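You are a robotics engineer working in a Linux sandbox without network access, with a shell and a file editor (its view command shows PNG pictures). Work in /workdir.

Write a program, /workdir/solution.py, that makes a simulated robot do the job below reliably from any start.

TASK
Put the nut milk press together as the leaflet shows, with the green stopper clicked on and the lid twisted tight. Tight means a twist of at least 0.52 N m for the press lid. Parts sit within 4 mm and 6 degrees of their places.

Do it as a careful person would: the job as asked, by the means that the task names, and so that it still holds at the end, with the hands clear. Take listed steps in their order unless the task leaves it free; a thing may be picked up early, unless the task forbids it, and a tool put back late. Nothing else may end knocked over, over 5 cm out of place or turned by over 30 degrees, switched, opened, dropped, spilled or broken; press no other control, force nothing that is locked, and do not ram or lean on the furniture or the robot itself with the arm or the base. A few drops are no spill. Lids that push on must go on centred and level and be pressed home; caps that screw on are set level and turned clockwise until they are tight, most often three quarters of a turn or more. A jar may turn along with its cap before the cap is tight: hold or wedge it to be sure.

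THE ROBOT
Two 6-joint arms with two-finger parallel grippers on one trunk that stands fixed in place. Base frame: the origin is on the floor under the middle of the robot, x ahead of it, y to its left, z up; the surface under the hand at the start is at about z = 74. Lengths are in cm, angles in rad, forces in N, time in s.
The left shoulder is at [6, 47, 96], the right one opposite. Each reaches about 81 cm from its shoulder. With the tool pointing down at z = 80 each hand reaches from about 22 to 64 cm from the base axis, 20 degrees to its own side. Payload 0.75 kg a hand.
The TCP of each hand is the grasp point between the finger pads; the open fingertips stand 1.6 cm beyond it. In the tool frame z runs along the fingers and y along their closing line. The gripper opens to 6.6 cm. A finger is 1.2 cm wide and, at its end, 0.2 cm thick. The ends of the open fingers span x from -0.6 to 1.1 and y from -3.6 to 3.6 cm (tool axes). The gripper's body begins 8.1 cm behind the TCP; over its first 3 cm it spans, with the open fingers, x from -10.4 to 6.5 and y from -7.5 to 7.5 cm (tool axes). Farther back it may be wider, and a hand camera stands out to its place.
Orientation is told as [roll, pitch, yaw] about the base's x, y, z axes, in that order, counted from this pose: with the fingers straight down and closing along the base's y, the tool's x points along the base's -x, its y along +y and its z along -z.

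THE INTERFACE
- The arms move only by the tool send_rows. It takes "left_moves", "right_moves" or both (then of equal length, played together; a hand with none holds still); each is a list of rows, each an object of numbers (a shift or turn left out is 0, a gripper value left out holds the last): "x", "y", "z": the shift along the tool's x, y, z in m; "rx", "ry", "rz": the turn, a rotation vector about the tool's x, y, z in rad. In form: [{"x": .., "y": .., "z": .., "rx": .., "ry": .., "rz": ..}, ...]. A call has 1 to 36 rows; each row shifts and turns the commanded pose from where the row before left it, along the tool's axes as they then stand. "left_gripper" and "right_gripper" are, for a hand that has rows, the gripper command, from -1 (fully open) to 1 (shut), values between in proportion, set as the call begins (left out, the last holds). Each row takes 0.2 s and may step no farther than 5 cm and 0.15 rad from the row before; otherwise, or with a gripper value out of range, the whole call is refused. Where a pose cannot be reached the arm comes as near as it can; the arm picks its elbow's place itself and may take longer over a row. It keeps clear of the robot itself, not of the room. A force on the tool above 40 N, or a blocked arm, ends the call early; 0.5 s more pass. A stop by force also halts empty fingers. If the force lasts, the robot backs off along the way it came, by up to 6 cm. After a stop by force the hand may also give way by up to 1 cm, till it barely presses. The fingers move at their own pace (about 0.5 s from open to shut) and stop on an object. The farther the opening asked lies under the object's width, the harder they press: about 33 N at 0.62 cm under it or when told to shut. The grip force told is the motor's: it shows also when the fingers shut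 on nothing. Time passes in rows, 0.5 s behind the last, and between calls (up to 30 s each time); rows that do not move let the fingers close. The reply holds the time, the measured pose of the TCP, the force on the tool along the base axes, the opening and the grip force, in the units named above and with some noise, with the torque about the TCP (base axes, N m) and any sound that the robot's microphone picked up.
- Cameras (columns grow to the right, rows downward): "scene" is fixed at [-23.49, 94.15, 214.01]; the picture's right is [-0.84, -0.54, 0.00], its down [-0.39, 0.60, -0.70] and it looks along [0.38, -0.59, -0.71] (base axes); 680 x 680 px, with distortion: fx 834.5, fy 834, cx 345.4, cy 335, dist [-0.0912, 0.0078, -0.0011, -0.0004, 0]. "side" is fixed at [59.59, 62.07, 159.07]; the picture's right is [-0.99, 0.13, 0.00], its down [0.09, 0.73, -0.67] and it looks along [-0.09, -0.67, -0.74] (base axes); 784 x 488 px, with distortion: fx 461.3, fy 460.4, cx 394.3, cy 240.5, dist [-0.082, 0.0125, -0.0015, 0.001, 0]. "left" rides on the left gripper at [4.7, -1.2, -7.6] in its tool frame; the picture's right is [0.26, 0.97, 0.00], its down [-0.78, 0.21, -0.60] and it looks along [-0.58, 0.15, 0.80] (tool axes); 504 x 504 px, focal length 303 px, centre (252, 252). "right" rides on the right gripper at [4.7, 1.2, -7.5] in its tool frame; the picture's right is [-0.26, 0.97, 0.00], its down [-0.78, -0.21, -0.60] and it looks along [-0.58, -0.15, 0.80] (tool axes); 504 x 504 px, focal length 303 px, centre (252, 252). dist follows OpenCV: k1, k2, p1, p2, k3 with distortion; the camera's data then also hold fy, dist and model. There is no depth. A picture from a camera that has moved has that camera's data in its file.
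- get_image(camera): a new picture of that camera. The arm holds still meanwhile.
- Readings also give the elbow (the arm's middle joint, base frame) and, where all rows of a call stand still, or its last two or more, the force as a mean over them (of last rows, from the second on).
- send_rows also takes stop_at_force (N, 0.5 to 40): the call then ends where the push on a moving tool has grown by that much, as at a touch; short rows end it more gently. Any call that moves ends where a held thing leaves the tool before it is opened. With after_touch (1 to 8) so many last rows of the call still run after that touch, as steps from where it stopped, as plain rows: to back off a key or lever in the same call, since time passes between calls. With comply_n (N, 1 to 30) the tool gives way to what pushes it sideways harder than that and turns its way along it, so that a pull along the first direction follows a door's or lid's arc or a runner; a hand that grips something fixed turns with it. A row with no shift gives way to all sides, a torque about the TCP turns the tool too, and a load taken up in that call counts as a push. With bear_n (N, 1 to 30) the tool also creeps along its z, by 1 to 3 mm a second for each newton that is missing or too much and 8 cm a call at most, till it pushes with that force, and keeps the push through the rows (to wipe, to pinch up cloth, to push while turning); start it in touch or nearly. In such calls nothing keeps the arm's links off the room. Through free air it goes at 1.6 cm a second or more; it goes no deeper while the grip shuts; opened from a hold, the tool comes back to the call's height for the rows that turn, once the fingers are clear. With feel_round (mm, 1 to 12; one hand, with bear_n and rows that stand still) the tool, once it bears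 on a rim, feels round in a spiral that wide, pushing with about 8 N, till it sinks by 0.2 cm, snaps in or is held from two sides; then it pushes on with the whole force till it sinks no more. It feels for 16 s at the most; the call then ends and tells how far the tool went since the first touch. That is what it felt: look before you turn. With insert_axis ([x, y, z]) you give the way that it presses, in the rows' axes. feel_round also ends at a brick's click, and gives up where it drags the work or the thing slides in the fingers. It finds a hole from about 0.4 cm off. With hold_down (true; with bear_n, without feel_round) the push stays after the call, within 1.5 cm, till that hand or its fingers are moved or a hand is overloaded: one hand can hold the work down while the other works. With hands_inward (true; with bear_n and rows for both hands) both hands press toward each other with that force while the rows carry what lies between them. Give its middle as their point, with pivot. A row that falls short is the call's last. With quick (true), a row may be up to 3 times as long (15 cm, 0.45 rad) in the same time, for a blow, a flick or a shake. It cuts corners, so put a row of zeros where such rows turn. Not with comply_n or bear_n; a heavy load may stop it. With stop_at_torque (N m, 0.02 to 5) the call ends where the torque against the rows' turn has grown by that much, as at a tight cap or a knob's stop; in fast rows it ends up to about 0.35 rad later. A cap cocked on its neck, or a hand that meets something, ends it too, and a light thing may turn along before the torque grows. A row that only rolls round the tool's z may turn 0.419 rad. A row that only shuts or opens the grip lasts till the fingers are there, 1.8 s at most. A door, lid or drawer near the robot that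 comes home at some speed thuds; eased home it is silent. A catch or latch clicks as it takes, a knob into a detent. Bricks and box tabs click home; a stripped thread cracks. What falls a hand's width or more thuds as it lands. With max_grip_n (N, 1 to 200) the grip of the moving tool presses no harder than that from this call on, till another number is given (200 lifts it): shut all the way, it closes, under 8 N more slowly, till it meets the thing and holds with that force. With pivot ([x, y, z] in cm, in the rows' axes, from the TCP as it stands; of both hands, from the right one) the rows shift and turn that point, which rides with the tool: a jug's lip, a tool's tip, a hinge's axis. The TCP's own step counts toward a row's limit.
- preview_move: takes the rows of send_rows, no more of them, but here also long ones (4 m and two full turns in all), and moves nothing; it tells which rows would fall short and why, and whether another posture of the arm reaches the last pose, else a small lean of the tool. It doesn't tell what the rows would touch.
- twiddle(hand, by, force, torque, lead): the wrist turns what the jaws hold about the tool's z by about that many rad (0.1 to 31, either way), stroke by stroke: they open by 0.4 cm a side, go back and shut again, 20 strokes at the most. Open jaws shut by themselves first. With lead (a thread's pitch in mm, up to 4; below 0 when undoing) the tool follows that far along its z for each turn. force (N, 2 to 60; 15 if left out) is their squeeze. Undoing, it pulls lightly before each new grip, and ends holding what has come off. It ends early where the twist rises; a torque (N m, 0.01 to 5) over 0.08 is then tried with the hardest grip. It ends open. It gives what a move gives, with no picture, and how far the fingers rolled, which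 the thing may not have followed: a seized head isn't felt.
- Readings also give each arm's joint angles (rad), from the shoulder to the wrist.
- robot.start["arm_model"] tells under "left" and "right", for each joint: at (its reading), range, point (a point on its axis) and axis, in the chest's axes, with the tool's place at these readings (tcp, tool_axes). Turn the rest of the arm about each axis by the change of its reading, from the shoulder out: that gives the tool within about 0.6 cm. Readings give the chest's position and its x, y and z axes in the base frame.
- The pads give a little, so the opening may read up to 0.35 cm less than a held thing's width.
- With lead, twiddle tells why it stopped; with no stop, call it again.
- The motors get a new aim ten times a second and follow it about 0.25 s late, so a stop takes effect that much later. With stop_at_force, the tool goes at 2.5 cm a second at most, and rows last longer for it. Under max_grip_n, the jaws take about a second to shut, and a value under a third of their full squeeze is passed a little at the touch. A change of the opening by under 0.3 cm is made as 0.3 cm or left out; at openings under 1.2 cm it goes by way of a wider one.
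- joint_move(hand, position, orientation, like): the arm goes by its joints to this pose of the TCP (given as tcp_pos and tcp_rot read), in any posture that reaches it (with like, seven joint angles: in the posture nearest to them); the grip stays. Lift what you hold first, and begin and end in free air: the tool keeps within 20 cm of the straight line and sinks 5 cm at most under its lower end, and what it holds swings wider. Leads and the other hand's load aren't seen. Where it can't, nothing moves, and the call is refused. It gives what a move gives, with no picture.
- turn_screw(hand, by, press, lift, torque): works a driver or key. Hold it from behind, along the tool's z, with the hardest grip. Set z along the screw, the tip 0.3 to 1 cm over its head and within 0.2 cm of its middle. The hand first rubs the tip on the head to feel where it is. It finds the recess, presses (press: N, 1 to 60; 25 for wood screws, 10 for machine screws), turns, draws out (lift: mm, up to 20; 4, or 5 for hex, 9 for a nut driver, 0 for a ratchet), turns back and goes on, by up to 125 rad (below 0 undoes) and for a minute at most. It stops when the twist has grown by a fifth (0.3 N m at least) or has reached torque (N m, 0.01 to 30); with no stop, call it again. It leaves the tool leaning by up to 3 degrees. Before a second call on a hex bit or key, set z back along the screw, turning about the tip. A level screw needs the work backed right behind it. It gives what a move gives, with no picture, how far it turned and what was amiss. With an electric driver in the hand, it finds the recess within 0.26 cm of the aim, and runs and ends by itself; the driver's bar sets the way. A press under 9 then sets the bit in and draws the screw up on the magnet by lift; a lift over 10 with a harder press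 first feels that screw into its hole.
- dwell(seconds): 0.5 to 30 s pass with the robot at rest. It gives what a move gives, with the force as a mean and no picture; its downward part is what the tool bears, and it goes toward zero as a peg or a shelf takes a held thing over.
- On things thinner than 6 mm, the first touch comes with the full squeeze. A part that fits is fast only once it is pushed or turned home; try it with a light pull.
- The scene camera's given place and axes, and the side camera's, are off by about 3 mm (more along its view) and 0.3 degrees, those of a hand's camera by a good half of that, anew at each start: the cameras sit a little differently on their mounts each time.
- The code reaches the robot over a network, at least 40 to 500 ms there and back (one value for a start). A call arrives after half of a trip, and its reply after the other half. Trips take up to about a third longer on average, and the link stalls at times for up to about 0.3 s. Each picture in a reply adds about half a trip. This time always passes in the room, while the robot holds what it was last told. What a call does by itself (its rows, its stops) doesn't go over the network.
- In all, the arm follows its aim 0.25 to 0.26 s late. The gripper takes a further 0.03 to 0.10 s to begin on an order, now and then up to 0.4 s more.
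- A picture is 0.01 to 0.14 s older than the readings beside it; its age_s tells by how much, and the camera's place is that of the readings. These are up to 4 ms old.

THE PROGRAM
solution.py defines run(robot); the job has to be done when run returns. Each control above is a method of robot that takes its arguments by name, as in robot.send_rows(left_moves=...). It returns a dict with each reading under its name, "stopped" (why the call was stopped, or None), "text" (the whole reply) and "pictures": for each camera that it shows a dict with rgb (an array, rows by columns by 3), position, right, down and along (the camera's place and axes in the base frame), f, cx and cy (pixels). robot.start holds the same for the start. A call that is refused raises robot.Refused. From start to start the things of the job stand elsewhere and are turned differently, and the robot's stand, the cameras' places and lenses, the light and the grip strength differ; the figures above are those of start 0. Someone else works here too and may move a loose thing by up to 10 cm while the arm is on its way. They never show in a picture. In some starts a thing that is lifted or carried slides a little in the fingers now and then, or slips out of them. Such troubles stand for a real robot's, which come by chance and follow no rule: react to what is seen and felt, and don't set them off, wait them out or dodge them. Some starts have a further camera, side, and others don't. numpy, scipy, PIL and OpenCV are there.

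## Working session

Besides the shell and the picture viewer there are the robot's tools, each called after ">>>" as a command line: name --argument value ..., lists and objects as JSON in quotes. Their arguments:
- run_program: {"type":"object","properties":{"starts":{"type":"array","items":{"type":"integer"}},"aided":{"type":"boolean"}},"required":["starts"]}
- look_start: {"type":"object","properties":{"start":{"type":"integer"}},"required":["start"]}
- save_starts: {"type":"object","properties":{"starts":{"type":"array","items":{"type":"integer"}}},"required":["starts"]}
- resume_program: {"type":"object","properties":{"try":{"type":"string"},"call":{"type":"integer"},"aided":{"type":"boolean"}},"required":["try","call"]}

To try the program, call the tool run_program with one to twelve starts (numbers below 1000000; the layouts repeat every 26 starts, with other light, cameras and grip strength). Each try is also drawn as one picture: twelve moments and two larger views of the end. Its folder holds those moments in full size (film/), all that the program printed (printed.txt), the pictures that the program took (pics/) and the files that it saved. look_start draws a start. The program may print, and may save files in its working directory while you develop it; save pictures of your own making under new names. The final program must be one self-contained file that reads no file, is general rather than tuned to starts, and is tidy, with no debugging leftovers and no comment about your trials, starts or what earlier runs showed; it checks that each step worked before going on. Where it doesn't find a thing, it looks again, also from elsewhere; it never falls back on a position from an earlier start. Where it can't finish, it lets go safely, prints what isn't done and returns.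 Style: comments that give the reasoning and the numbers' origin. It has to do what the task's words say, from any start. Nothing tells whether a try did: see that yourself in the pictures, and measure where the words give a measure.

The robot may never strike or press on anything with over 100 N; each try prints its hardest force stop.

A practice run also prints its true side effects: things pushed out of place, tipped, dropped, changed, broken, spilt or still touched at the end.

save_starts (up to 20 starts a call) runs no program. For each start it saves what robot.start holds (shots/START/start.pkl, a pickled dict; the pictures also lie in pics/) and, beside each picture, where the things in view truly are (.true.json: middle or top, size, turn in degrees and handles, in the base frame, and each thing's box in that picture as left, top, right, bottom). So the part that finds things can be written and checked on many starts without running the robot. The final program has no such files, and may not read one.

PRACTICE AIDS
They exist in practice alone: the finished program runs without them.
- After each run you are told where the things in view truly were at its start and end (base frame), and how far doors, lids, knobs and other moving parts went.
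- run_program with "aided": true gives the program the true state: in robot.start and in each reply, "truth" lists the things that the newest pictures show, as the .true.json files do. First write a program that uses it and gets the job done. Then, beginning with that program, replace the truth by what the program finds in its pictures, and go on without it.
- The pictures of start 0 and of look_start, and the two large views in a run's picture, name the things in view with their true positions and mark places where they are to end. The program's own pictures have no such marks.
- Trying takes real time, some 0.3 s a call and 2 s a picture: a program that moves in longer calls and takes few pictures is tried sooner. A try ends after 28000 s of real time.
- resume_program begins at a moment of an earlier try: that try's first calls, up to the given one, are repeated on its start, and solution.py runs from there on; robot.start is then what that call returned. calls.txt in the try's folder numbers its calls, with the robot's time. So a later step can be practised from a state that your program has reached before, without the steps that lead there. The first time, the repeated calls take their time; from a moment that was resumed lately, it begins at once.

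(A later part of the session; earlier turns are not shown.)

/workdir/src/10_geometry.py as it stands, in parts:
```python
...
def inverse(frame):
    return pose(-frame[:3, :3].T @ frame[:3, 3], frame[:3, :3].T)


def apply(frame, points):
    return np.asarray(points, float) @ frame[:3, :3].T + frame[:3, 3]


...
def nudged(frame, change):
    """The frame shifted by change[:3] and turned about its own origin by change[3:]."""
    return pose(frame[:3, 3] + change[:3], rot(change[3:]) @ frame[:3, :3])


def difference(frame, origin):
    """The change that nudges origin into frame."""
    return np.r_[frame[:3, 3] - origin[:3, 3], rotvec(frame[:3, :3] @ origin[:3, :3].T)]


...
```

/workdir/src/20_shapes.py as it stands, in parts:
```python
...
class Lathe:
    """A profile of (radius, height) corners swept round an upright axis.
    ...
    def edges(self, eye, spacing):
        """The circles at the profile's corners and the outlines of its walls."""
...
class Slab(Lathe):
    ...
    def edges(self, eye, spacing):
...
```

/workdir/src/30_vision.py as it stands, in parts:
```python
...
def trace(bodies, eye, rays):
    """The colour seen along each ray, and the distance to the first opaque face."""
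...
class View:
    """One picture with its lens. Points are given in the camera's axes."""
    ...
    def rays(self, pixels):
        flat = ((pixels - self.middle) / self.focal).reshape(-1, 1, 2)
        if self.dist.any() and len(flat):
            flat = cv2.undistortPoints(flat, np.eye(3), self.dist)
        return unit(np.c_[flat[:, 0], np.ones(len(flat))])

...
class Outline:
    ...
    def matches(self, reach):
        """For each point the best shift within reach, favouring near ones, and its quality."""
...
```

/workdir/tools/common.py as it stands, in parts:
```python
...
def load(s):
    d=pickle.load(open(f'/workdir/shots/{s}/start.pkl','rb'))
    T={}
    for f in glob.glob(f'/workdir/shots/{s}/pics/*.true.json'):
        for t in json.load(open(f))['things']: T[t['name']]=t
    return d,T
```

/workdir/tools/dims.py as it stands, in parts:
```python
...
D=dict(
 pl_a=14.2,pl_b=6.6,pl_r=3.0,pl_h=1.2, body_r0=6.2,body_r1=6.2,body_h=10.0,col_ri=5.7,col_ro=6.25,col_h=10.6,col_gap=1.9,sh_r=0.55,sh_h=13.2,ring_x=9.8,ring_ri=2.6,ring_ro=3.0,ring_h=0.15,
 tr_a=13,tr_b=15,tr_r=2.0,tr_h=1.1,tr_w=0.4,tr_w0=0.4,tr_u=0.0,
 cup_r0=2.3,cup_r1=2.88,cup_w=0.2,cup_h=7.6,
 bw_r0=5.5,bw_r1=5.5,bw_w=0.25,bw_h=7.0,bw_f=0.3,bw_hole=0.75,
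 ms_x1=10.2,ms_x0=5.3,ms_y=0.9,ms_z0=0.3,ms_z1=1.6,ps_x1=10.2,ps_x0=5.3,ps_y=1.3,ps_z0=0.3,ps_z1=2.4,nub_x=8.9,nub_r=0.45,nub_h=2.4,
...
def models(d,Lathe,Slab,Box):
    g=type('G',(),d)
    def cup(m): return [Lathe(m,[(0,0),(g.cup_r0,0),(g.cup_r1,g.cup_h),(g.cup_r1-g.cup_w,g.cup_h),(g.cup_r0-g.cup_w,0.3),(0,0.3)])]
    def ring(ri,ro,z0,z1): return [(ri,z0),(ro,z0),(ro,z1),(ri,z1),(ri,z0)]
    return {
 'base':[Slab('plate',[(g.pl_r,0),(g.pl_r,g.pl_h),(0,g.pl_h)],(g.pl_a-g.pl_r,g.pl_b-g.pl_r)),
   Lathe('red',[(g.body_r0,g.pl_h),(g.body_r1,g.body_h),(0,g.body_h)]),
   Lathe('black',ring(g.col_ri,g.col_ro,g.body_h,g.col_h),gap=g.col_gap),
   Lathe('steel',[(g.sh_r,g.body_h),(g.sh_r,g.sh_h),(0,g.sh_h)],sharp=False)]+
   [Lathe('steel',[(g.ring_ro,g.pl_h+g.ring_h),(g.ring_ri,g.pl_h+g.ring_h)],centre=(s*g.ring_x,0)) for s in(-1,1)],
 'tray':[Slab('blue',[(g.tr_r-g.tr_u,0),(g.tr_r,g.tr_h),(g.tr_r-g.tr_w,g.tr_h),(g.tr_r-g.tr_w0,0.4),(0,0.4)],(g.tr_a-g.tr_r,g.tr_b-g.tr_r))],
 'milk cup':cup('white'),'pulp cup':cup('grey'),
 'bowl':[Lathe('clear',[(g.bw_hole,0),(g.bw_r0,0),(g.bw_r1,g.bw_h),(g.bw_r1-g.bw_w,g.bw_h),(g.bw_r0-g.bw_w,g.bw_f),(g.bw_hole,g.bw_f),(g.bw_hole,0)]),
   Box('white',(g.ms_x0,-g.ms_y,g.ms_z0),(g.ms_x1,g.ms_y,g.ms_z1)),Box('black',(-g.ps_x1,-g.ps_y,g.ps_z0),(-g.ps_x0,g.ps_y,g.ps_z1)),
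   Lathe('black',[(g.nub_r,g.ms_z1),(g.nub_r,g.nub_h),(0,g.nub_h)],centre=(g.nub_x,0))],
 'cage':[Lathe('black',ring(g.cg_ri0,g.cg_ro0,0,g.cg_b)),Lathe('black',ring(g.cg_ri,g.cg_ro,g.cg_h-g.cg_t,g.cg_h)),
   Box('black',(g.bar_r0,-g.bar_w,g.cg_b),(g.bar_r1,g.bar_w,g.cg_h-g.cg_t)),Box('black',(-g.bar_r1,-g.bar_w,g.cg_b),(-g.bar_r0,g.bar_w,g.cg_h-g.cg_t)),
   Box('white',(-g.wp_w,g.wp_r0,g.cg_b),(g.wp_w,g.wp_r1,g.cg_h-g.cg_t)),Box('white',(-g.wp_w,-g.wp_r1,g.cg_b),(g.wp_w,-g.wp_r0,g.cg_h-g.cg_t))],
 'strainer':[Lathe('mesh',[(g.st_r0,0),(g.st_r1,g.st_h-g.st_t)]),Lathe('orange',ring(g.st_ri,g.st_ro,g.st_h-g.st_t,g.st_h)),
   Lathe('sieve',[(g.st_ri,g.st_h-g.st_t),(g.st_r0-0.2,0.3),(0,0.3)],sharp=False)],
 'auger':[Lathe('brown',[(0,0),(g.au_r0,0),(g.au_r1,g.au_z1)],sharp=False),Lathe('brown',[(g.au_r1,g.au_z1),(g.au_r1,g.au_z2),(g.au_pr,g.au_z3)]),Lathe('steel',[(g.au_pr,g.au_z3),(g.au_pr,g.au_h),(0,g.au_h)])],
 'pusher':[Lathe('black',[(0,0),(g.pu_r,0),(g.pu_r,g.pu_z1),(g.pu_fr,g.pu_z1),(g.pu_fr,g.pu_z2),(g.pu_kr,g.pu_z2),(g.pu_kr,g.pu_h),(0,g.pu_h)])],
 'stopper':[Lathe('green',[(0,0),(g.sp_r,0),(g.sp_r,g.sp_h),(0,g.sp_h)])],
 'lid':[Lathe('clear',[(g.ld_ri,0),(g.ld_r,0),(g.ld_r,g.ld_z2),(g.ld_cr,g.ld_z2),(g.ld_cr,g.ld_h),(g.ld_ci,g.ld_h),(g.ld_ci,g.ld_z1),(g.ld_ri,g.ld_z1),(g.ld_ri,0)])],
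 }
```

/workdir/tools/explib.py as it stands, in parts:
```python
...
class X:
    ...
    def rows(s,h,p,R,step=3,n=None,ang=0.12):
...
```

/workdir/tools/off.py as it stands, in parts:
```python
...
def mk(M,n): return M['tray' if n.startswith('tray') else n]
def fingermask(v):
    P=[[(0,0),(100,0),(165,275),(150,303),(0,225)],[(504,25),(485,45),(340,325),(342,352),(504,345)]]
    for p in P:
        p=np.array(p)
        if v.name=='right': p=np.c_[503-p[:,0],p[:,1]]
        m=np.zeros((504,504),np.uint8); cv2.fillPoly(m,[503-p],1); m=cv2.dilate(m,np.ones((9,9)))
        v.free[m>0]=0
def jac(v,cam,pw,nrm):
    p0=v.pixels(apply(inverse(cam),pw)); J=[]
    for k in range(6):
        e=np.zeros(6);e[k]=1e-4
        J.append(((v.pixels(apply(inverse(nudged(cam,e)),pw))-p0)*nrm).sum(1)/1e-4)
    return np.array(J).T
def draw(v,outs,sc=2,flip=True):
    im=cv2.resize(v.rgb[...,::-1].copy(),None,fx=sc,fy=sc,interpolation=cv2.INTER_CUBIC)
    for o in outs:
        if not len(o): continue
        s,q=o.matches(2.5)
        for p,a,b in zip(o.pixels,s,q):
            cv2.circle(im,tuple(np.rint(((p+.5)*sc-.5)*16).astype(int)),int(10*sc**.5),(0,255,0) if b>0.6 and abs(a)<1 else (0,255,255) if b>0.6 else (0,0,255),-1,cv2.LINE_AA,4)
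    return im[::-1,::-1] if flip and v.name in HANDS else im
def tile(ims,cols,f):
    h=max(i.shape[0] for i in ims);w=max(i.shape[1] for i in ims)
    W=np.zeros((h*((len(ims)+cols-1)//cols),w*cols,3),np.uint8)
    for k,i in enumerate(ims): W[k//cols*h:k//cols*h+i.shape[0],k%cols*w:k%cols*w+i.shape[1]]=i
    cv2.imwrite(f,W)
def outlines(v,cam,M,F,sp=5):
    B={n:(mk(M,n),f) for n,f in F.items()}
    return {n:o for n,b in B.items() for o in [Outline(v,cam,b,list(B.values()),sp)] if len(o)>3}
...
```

View /tmp/a.jpg

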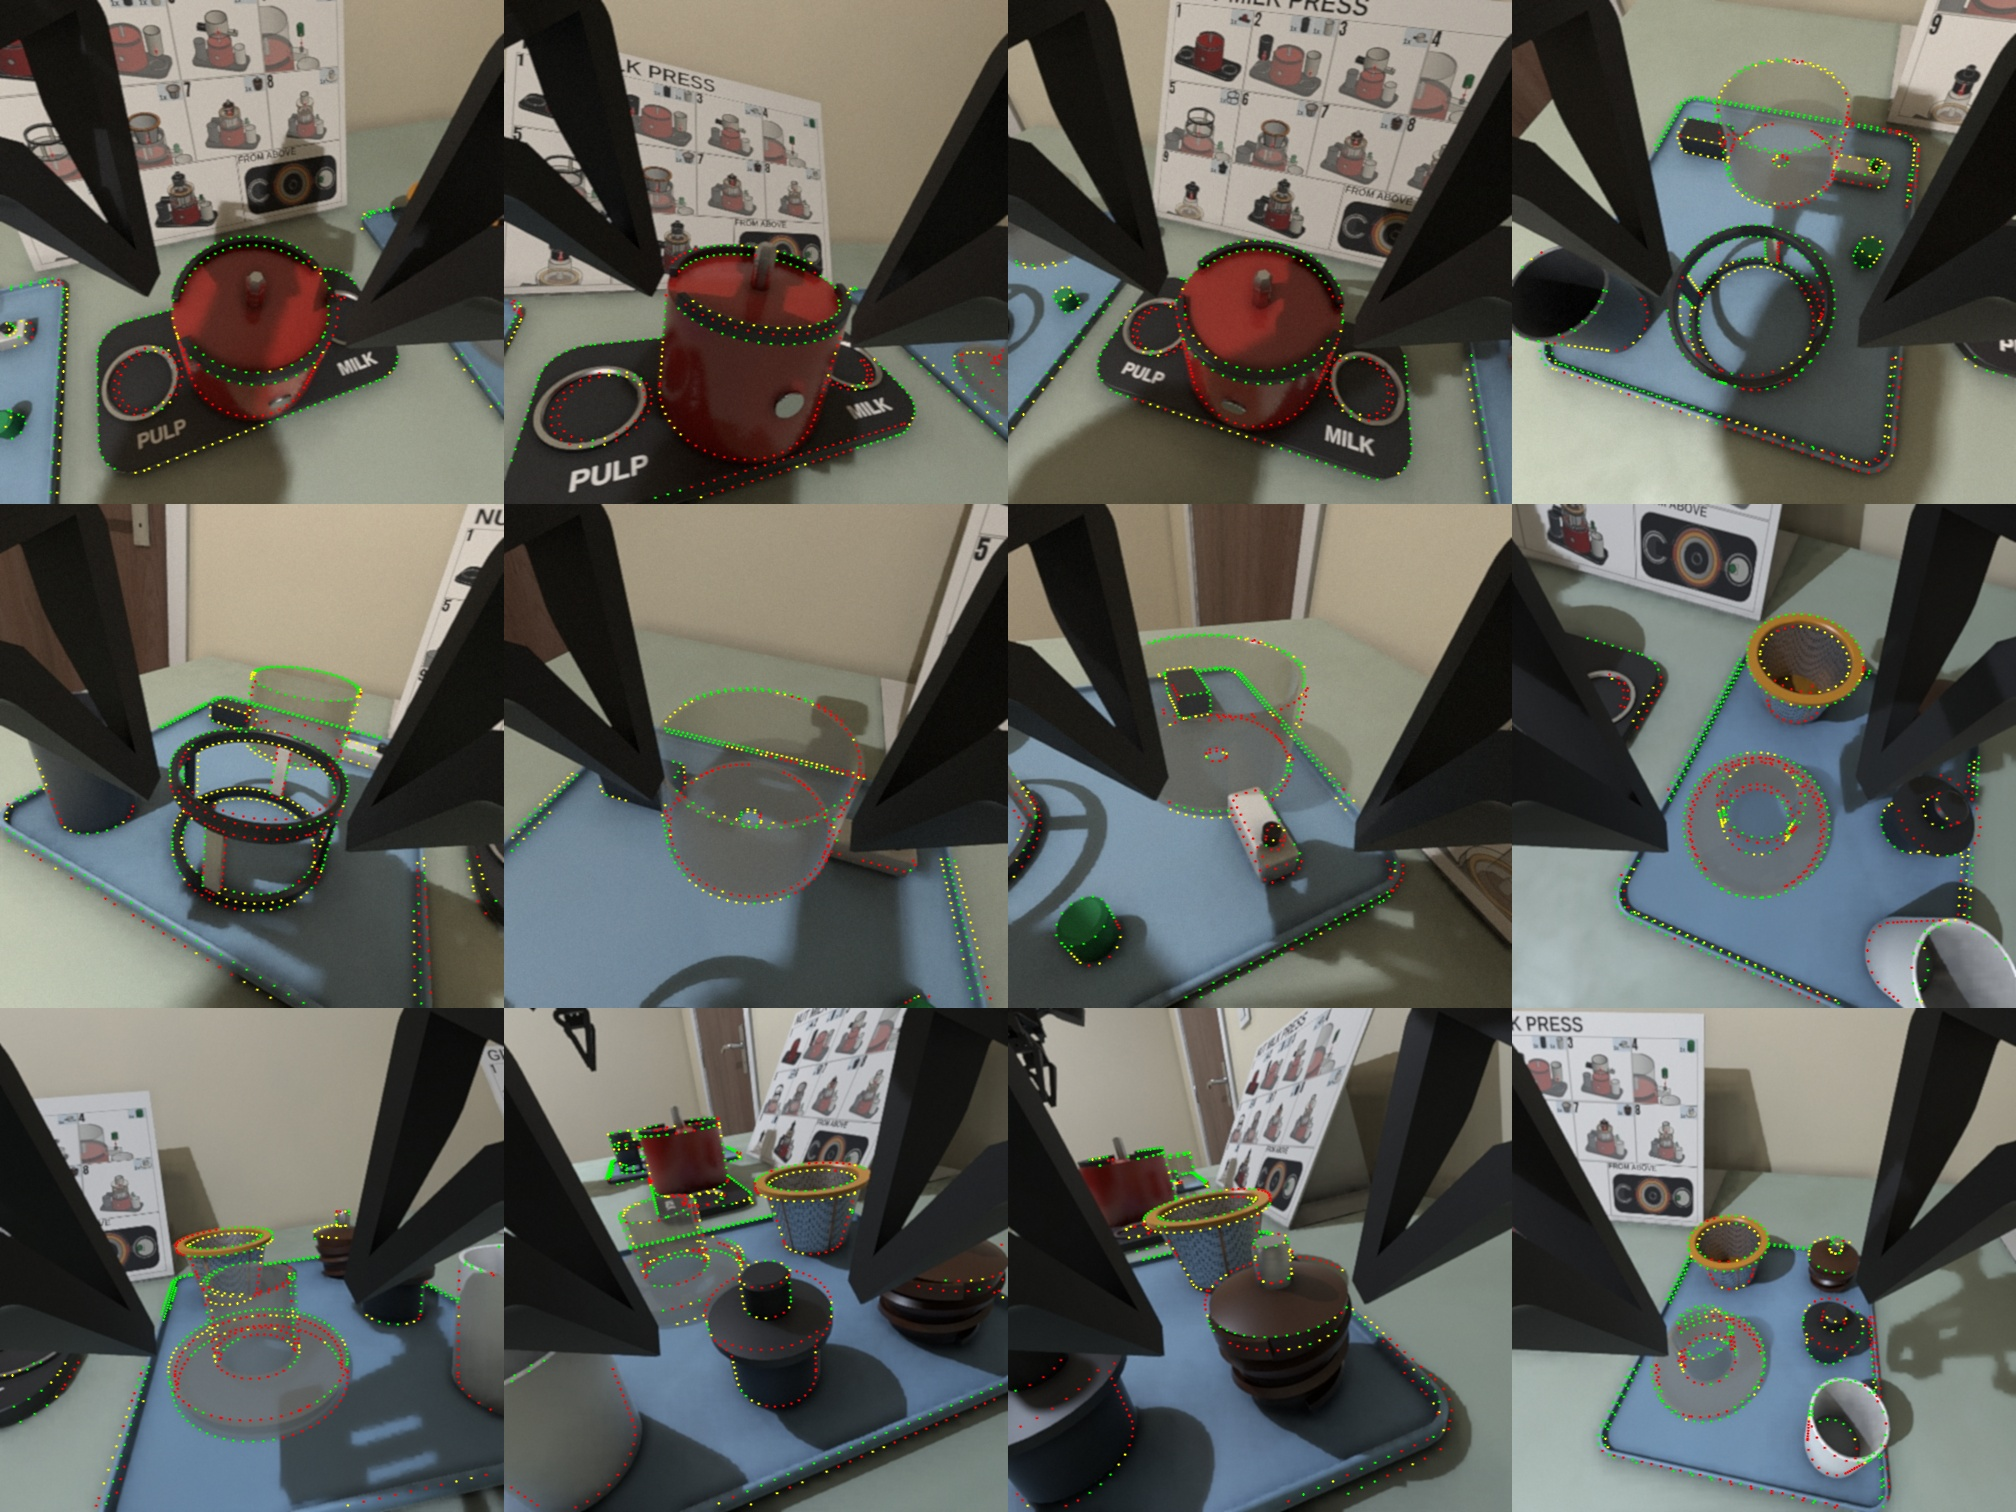

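```bash
cd /workdir; cat > tools/ba.py <<'E'
from off import *
from scipy.spatial import cKDTree
def allpts(shapes,eye,sp):
    e=[e for s in shapes if s.sharp for e in s.edges(eye,sp)]
    return np.vstack([np.c_[p,1e-2*abs(t)] for p,t in e])
def sig(shapes): return np.concatenate([np.ravel(v) for s in shapes for k,v in s.__dict__.items() if k in('profile','centre','core','corners')])
def ba(V,Fs,D0,D,reaches,fixed={},F0s=None):
    # V: list of [view,cam,key of Fs]
    keys=list(D); F0s=F0s or {k:dict(F) for k,F in Fs.items()}
    objs=[(k,n) for k,F in Fs.items() for n in F]
    for reach in reaches:
        M=models(D,Lathe,Slab,Box); Ms={k:models({**D,k:D[k]+1e-4},Lathe,Slab,Box) for k in keys}
        dep={n:[k for k in keys if not np.array_equal(sig(M[n]),sig(Ms[k][n]))] for n in M}
        N=len(keys)+3*len(objs)+6*len(V); rows=[]
        for i,(v,cam,fk) in enumerate(V):
            F=Fs[fk]
            for n,o in outlines(v,cam,M,F,6).items():
                s,q=o.matches(reach); pw=apply(F[n],o.points); Jc=jac(v,cam,pw,o.normals); G=-Jc[:,:3]
                eye=apply(inverse(F[n]),cam[:3,3]); sp=6*max(norm(eye),12)/v.focal[0]
                P=allpts(mk(M,n),eye,sp); idx=cKDTree(P[:,:3]).query(o.points)[1]; Jd=[]
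                for k in mk(dep,n):
                    P2=allpts(mk(Ms[k],n),eye,sp); dd=(P2[cKDTree(P2).query(P[idx])[1]]-P[idx])[:,:3]/1e-4; dd[norm(dd,axis=1)>5]=0
                    Jd.append((dd@F[n][:3,:3].T*G).sum(1))
                Jo=np.c_[G[:,:2],np.cross(pw-F[n][:3,3],G)[:,2]]
                a=len(keys)+3*objs.index((fk,n)); b=len(keys)+3*len(objs)+6*i
                rows.append((np.r_[[keys.index(k) for k in mk(dep,n)],a:a+3,b:b+6].astype(int),np.c_[np.array(Jd).T,Jo,Jc],s,q,n))
        W0=np.r_[[1/fixed.get(k,0.3)**2 for k in keys],[1/.03**2,1/.03**2,1/.005**2]*len(objs),([1/.5**2]*3+[1/.05**2]*3)*len(V)]*5
        e0=np.r_[[D[k]-D0[k] for k in keys],np.ravel([difference(Fs[k][n],F0s[k][n])[[0,1,5]] for k,n in objs]),np.ravel([difference(c,v.told) for v,c,_ in V])]
        d=np.zeros(N)
        for it in range(8):
            H=np.diag(W0); g=-W0*e0
            for ix,J,s,q,n in rows:
                w=np.clip(q-0.5,0,1)*2/(1+((s-J@d[ix])/(reach/2.5))**2)**2
                H[np.ix_(ix,ix)]+=J.T@(J*w[:,None]); g[ix]+=J.T@(w*s)
            d=np.linalg.solve(H,g)
        for j,k in enumerate(keys): D[k]+=d[j]
        for j,(k,n) in enumerate(objs): e=d[len(keys)+3*j:][:3]; Fs[k][n]=nudged(Fs[k][n],np.r_[e[:2],0,0,0,e[2]])
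        for i in range(len(V)): V[i][1]=nudged(V[i][1],d[len(keys)+3*len(objs)+6*i:][:6])
        st={}
        for ix,J,s,q,n in rows: st.setdefault(n,[]).append((q>0.6)&(abs(s)<1))
        print(reach,{n:round(float(np.concatenate(x).mean()),2) for n,x in st.items()},flush=True)
    sd=np.sqrt(np.diag(np.linalg.inv(H)))
    print(', '.join(f'{k}={D[k]:.2f}'+('?' if sd[j]>0.04 else '') for j,k in enumerate(keys)))
def render(v,cam,M,F):
    yy,xx=np.mgrid[:v.size[1],:v.size[0]]; B=[(mk(M,n),f) for n,f in F.items()]
    c,_=trace(B,cam[:3,3],v.rays(np.c_[xx.ravel(),yy.ravel()].astype(float))@cam[:3,:3].T)
    return cv2.GaussianBlur(c.reshape(*xx.shape,3),(0,0),0.8).astype(np.uint8)
E
cat > /tmp/t2.py <<'E'
import sys; sys.path.insert(0,'/workdir/tools')
from ba import *
V0,F=pickle.load(open('/tmp/V.pkl','rb'))
V=[[View(a,p),c,0] for a,p,l,c in V0]
for v,_,_ in V: fingermask(v)
D.update(ring_x=10.2,ring_ri=2.8,ring_ro=3.25,pu_z1=4.1,pu_z2=4.6,cup_r0=2.45,body_r0=6.3,body_r1=6.3,ld_z2=1.2,ld_z1=0.9)
D0=dict(D); Fs={0:F}
fixed={k:0.02 for k in 'pl_a pl_b tr_a tr_b tr_h cup_h bw_h bw_r1 cg_h st_h st_ro au_h pu_h pu_fr sp_h ld_r ld_h cup_r1'.split()}
ba(V,Fs,D0,D,[8,6,5,4,3,2.5,2],fixed)
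pickle.dump(([(a,p,l,v[1]) for (a,p,l,c),v in zip(V0,V)],F,D),open('/tmp/V2.pkl','wb'))
M=models(D,Lathe,Slab,Box); ims=[]
for i in (1,13,17):
    v,cam,_=V[i]; ims+=[draw(v,outlines(v,cam,M,F,7).values(),2)[200:960,200:860]]
for i in (1,13,17):
    v,cam,_=V[i]; ims+=[cv2.resize(render(v,cam,M,F)[::-1,::-1,::-1],None,fx=2,fy=2)[200:960,200:860]]
tile(ims,3,'/tmp/a.jpg')
E
time python3 /tmp/t2.py
```

```text
8 {'bowl': 0.38, 'stopper': 0.54, 'lid': 0.33, 'base': 0.45, 'tray R': 0.56, 'tray L': 0.66, 'pulp cup': 0.65, 'cage': 0.35, 'milk cup': 0.4, 'strainer': 0.4, 'pusher': 0.28, 'auger': 0.29}
6 {'bowl': 0.57, 'stopper': 0.62, 'lid': 0.46, 'base': 0.73, 'tray R': 0.65, 'tray L': 0.72, 'pulp cup': 0.68, 'cage': 0.65, 'milk cup': 0.45, 'strainer': 0.73, 'pusher': 0.54, 'auger': 0.49}
5 {'bowl': 0.61, 'stopper': 0.65, 'lid': 0.48, 'base': 0.74, 'tray R': 0.77, 'tray L': 0.73, 'pulp cup': 0.69, 'cage': 0.66, 'milk cup': 0.45, 'strainer': 0.73, 'pusher': 0.58, 'auger': 0.51}
4 {'bowl': 0.63, 'stopper': 0.64, 'lid': 0.48, 'base': 0.73, 'tray R': 0.75, 'tray L': 0.75, 'pulp cup': 0.7, 'cage': 0.66, 'milk cup': 0.46, 'strainer': 0.72, 'pusher': 0.59, 'auger': 0.5}
3 {'bowl': 0.64, 'stopper': 0.64, 'lid': 0.48, 'base': 0.73, 'tray R': 0.78, 'tray L': 0.74, 'pulp cup': 0.7, 'cage': 0.66, 'milk cup': 0.46, 'strainer': 0.72, 'pusher': 0.59, 'auger': 0.52}
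2.5 {'bowl': 0.64, 'stopper': 0.64, 'lid': 0.47, 'base': 0.71, 'tray R': 0.77, 'tray L': 0.74, 'pulp cup': 0.7, 'cage': 0.66, 'milk cup': 0.45, 'strainer': 0.72, 'pusher': 0.58, 'auger': 0.51}
2 {'bowl': 0.63, 'stopper': 0.64, 'lid': 0.47, 'base': 0.7, 'tray R': 0.73, 'tray L': 0.74, 'pulp cup': 0.69, 'cage': 0.65, 'milk cup': 0.46, 'strainer': 0.72, 'pusher': 0.59, 'auger': 0.51}
pl_a=14.19, pl_b=6.59, pl_r=3.08, pl_h=1.28, body_r0=6.41, body_r1=6.21, body_h=10.04, col_ri=5.65, col_ro=6.20, col_h=10.73, col_gap=1.90?, sh_r=0.55?, sh_h=13.20?, ring_x=10.42, ring_ri=2.84, ring_ro=3.24, ring_h=0.49, tr_a=12.99, tr_b=15.00, tr_r=1.92, tr_h=1.06, tr_w=0.28, tr_w0=0.55, tr_u=-0.17, cup_r0=2.49, cup_r1=2.89, cup_w=0.23, cup_h=7.60, bw_r0=5.47, bw_r1=5.49, bw_w=0.00, bw_h=7.00, bw_f=0.51, bw_hole=0.87, ms_x1=10.20, ms_x0=5.25, ms_y=1.01, ms_z0=0.13?, ms_z1=1.69, ps_x1=10.13, ps_x0=5.34, ps_y=1.37, ps_z0=0.09, ps_z1=2.29, nub_x=8.89, nub_r=0.46, nub_h=2.55, cg_ro=5.05, cg_ri=4.69, cg_h=5.99, cg_t=0.99, cg_b=0.80, cg_ro0=5.04, cg_ri0=4.64, bar_w=0.44, bar_r0=4.70, bar_r1=5.00, wp_w=0.49, wp_r0=4.67, wp_r1=5.01, st_r0=3.12, st_r1=4.33?, st_ro=5.05, st_ri=4.12, st_h=6.41, st_t=0.34, au_r0=1.90?, au_r1=3.10, au_z1=4.30, au_z2=4.97, au_z3=5.68, au_pr=0.80, au_h=7.50, pu_r=2.40, pu_z1=3.81, pu_z2=4.28, pu_fr=3.07, pu_kr=1.01, pu_h=6.60, sp_r=0.88, sp_h=2.20, ld_r=5.94, ld_ri=5.63, ld_z1=1.02, ld_z2=1.39, ld_cr=2.96, ld_ci=2.57, ld_h=6.80
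real	0m34.327s
user	0m33.989s
sys	0m0.573s
```

View /tmp/a.jpg

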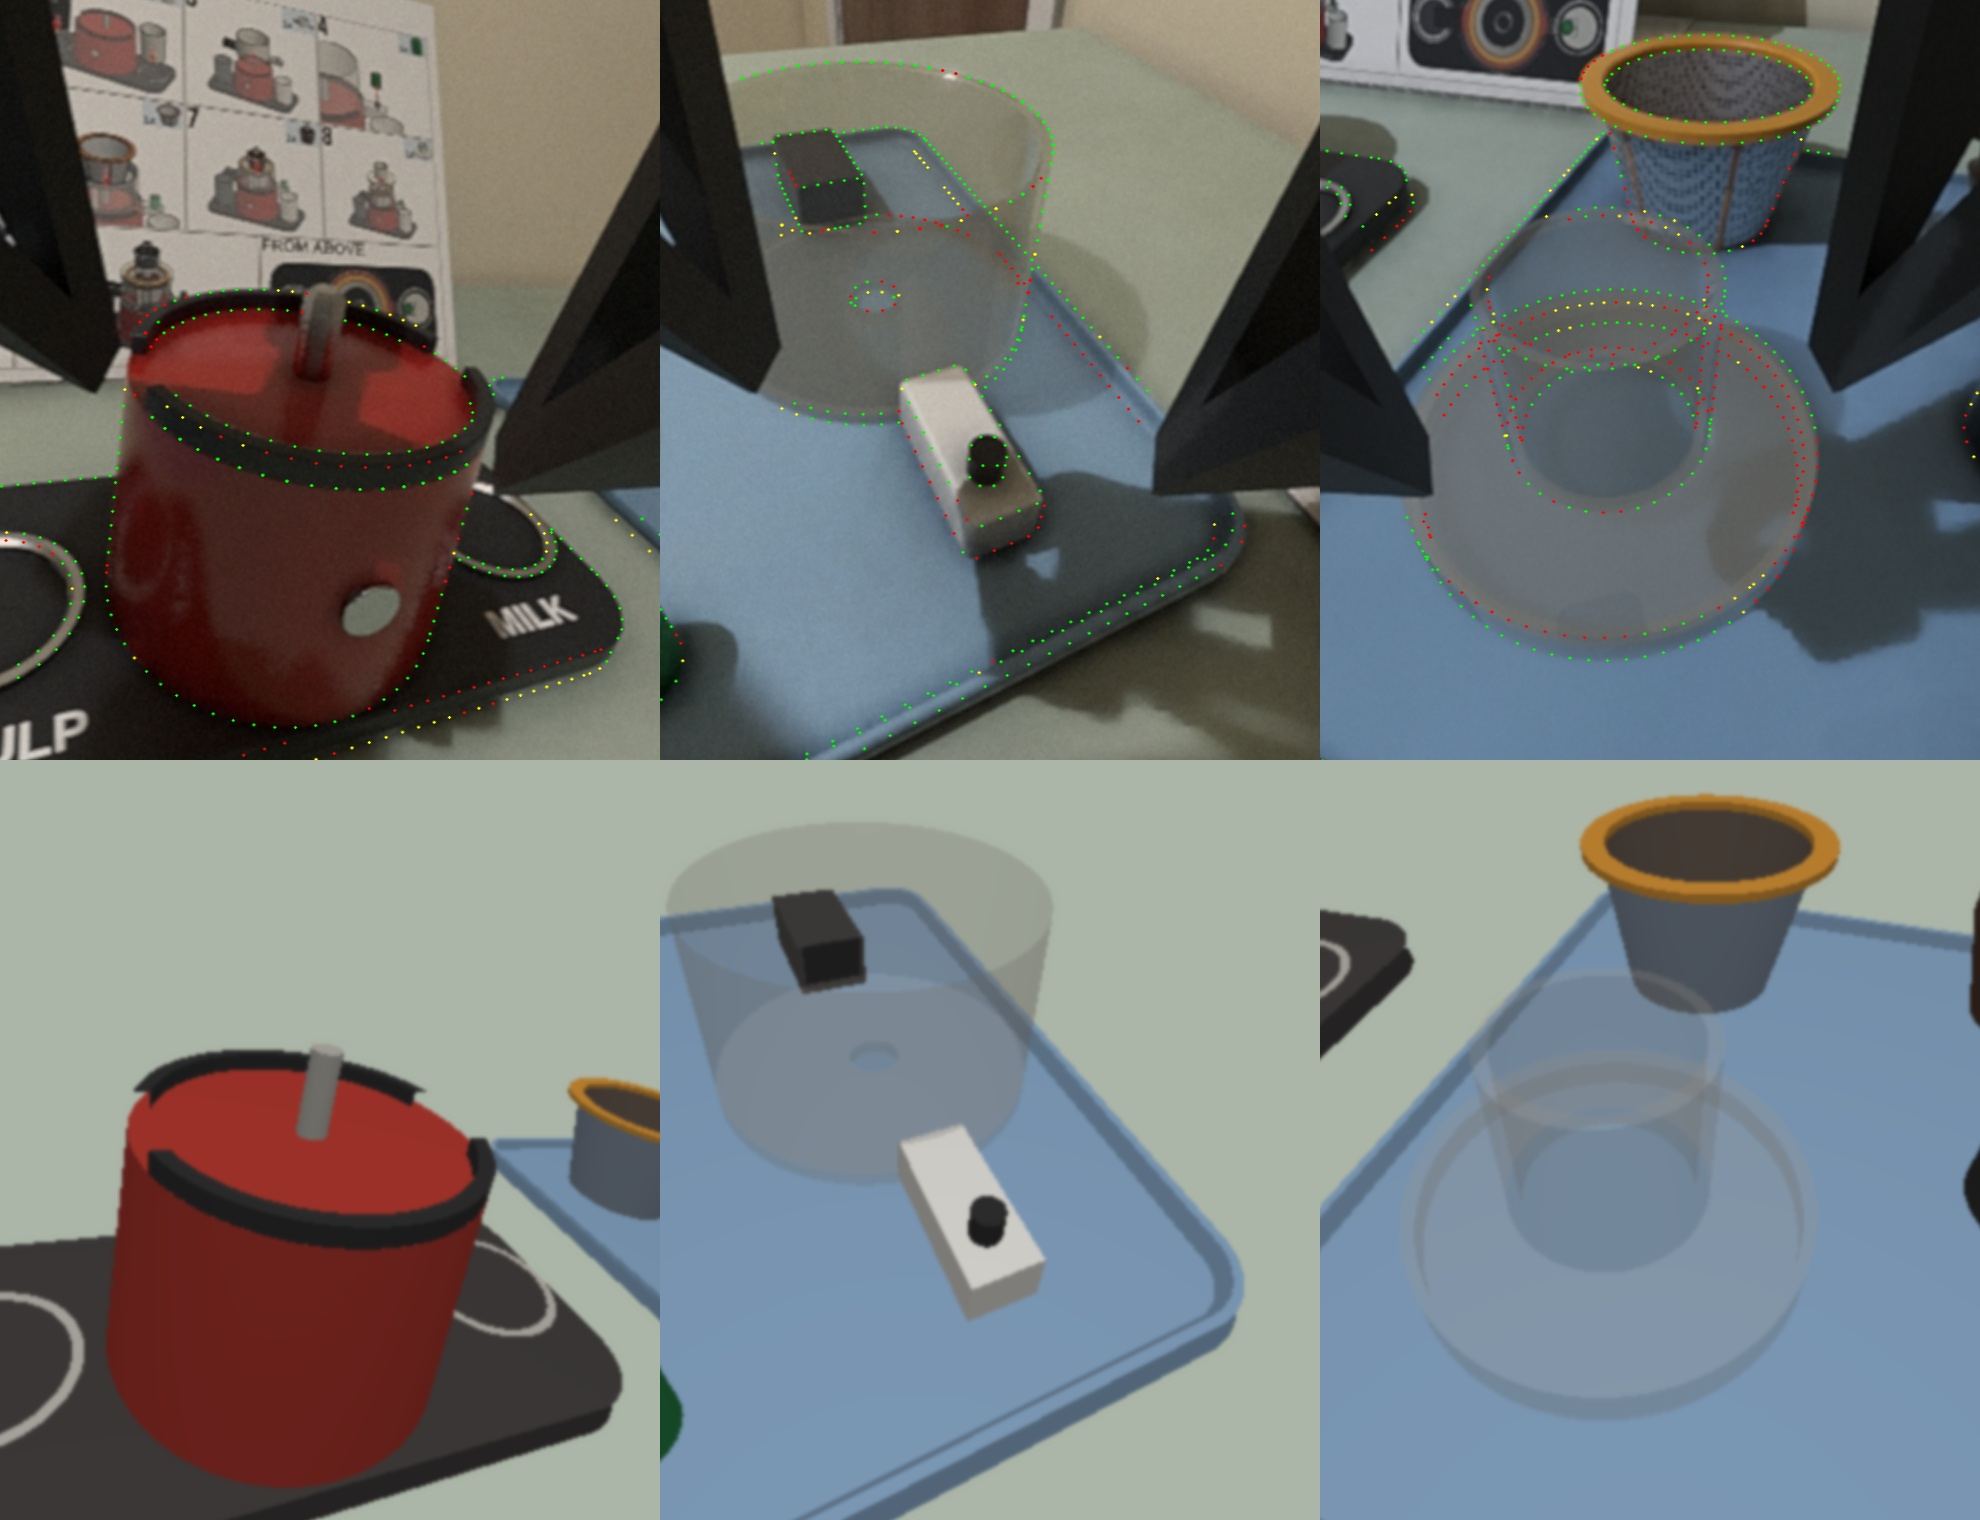

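```bash
cd /workdir; python3 - <<'E'
s=open('tools/dims.py').read()
s=s.replace("[Lathe('clear',[(g.bw_hole,0),(g.bw_r0,0),(g.bw_r1,g.bw_h),(g.bw_r1-g.bw_w,g.bw_h),(g.bw_r0-g.bw_w,g.bw_f),(g.bw_hole,g.bw_f),(g.bw_hole,0)]),",
"[Lathe('clear',ring(g.bw_r1-g.bw_w,g.bw_r1,0,g.bw_h)),Lathe('clear',[(g.bw_r1,g.bw_h),(g.bw_r1-g.bw_w,g.bw_h)],sharp=False),Lathe('clear',ring(g.bw_hole,g.bw_r0,0,g.bw_f)),")
s=s.replace("[Lathe('clear',[(g.ld_ri,0),(g.ld_r,0),(g.ld_r,g.ld_z2),(g.ld_cr,g.ld_z2),(g.ld_cr,g.ld_h),(g.ld_ci,g.ld_h),(g.ld_ci,g.ld_z1),(g.ld_ri,g.ld_z1),(g.ld_ri,0)])]",
"[Lathe('clear',ring(g.ld_ri,g.ld_r,0,g.ld_z1)),Lathe('clear',ring(g.ld_ci,g.ld_r,g.ld_z1,g.ld_z2)),Lathe('clear',ring(g.ld_ci,g.ld_cr,g.ld_z2,g.ld_h))]")
open('tools/dims.py','w').write(s)
E
cat > /tmp/t3.py <<'E'
import sys; sys.path.insert(0,'/workdir/tools')
from ba import *
V0,F,D=pickle.load(open('/tmp/V2.pkl','rb')); D.update(bw_w=0.25,bw_f=0.4,bw_r0=5.4)
M=models(D,Lathe,Slab,Box); A=[];B=[]
for i,(x,y) in ((10,(120,160)),(17,(120,185)),(18,(140,215))):
    v=View(*V0[i][:2]); cam=V0[i][3]
    for im,L in ((v.rgb,A),(render(v,cam,M,F),B)):
        c=im[::-1,::-1][y:y+250,x:x+250].astype(np.float32); c=cv2.GaussianBlur(c,(0,0),0.6); m=np.median(c,axis=(0,1))
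        L.append(cv2.resize(np.clip((c/m-1)*330+128,0,255).astype(np.uint8)[...,::-1],None,fx=2.4,fy=2.4,interpolation=cv2.INTER_CUBIC))
tile(A+B,3,'/tmp/a.jpg')
E
python3 /tmp/t3.py
```

```text
(no output)
```

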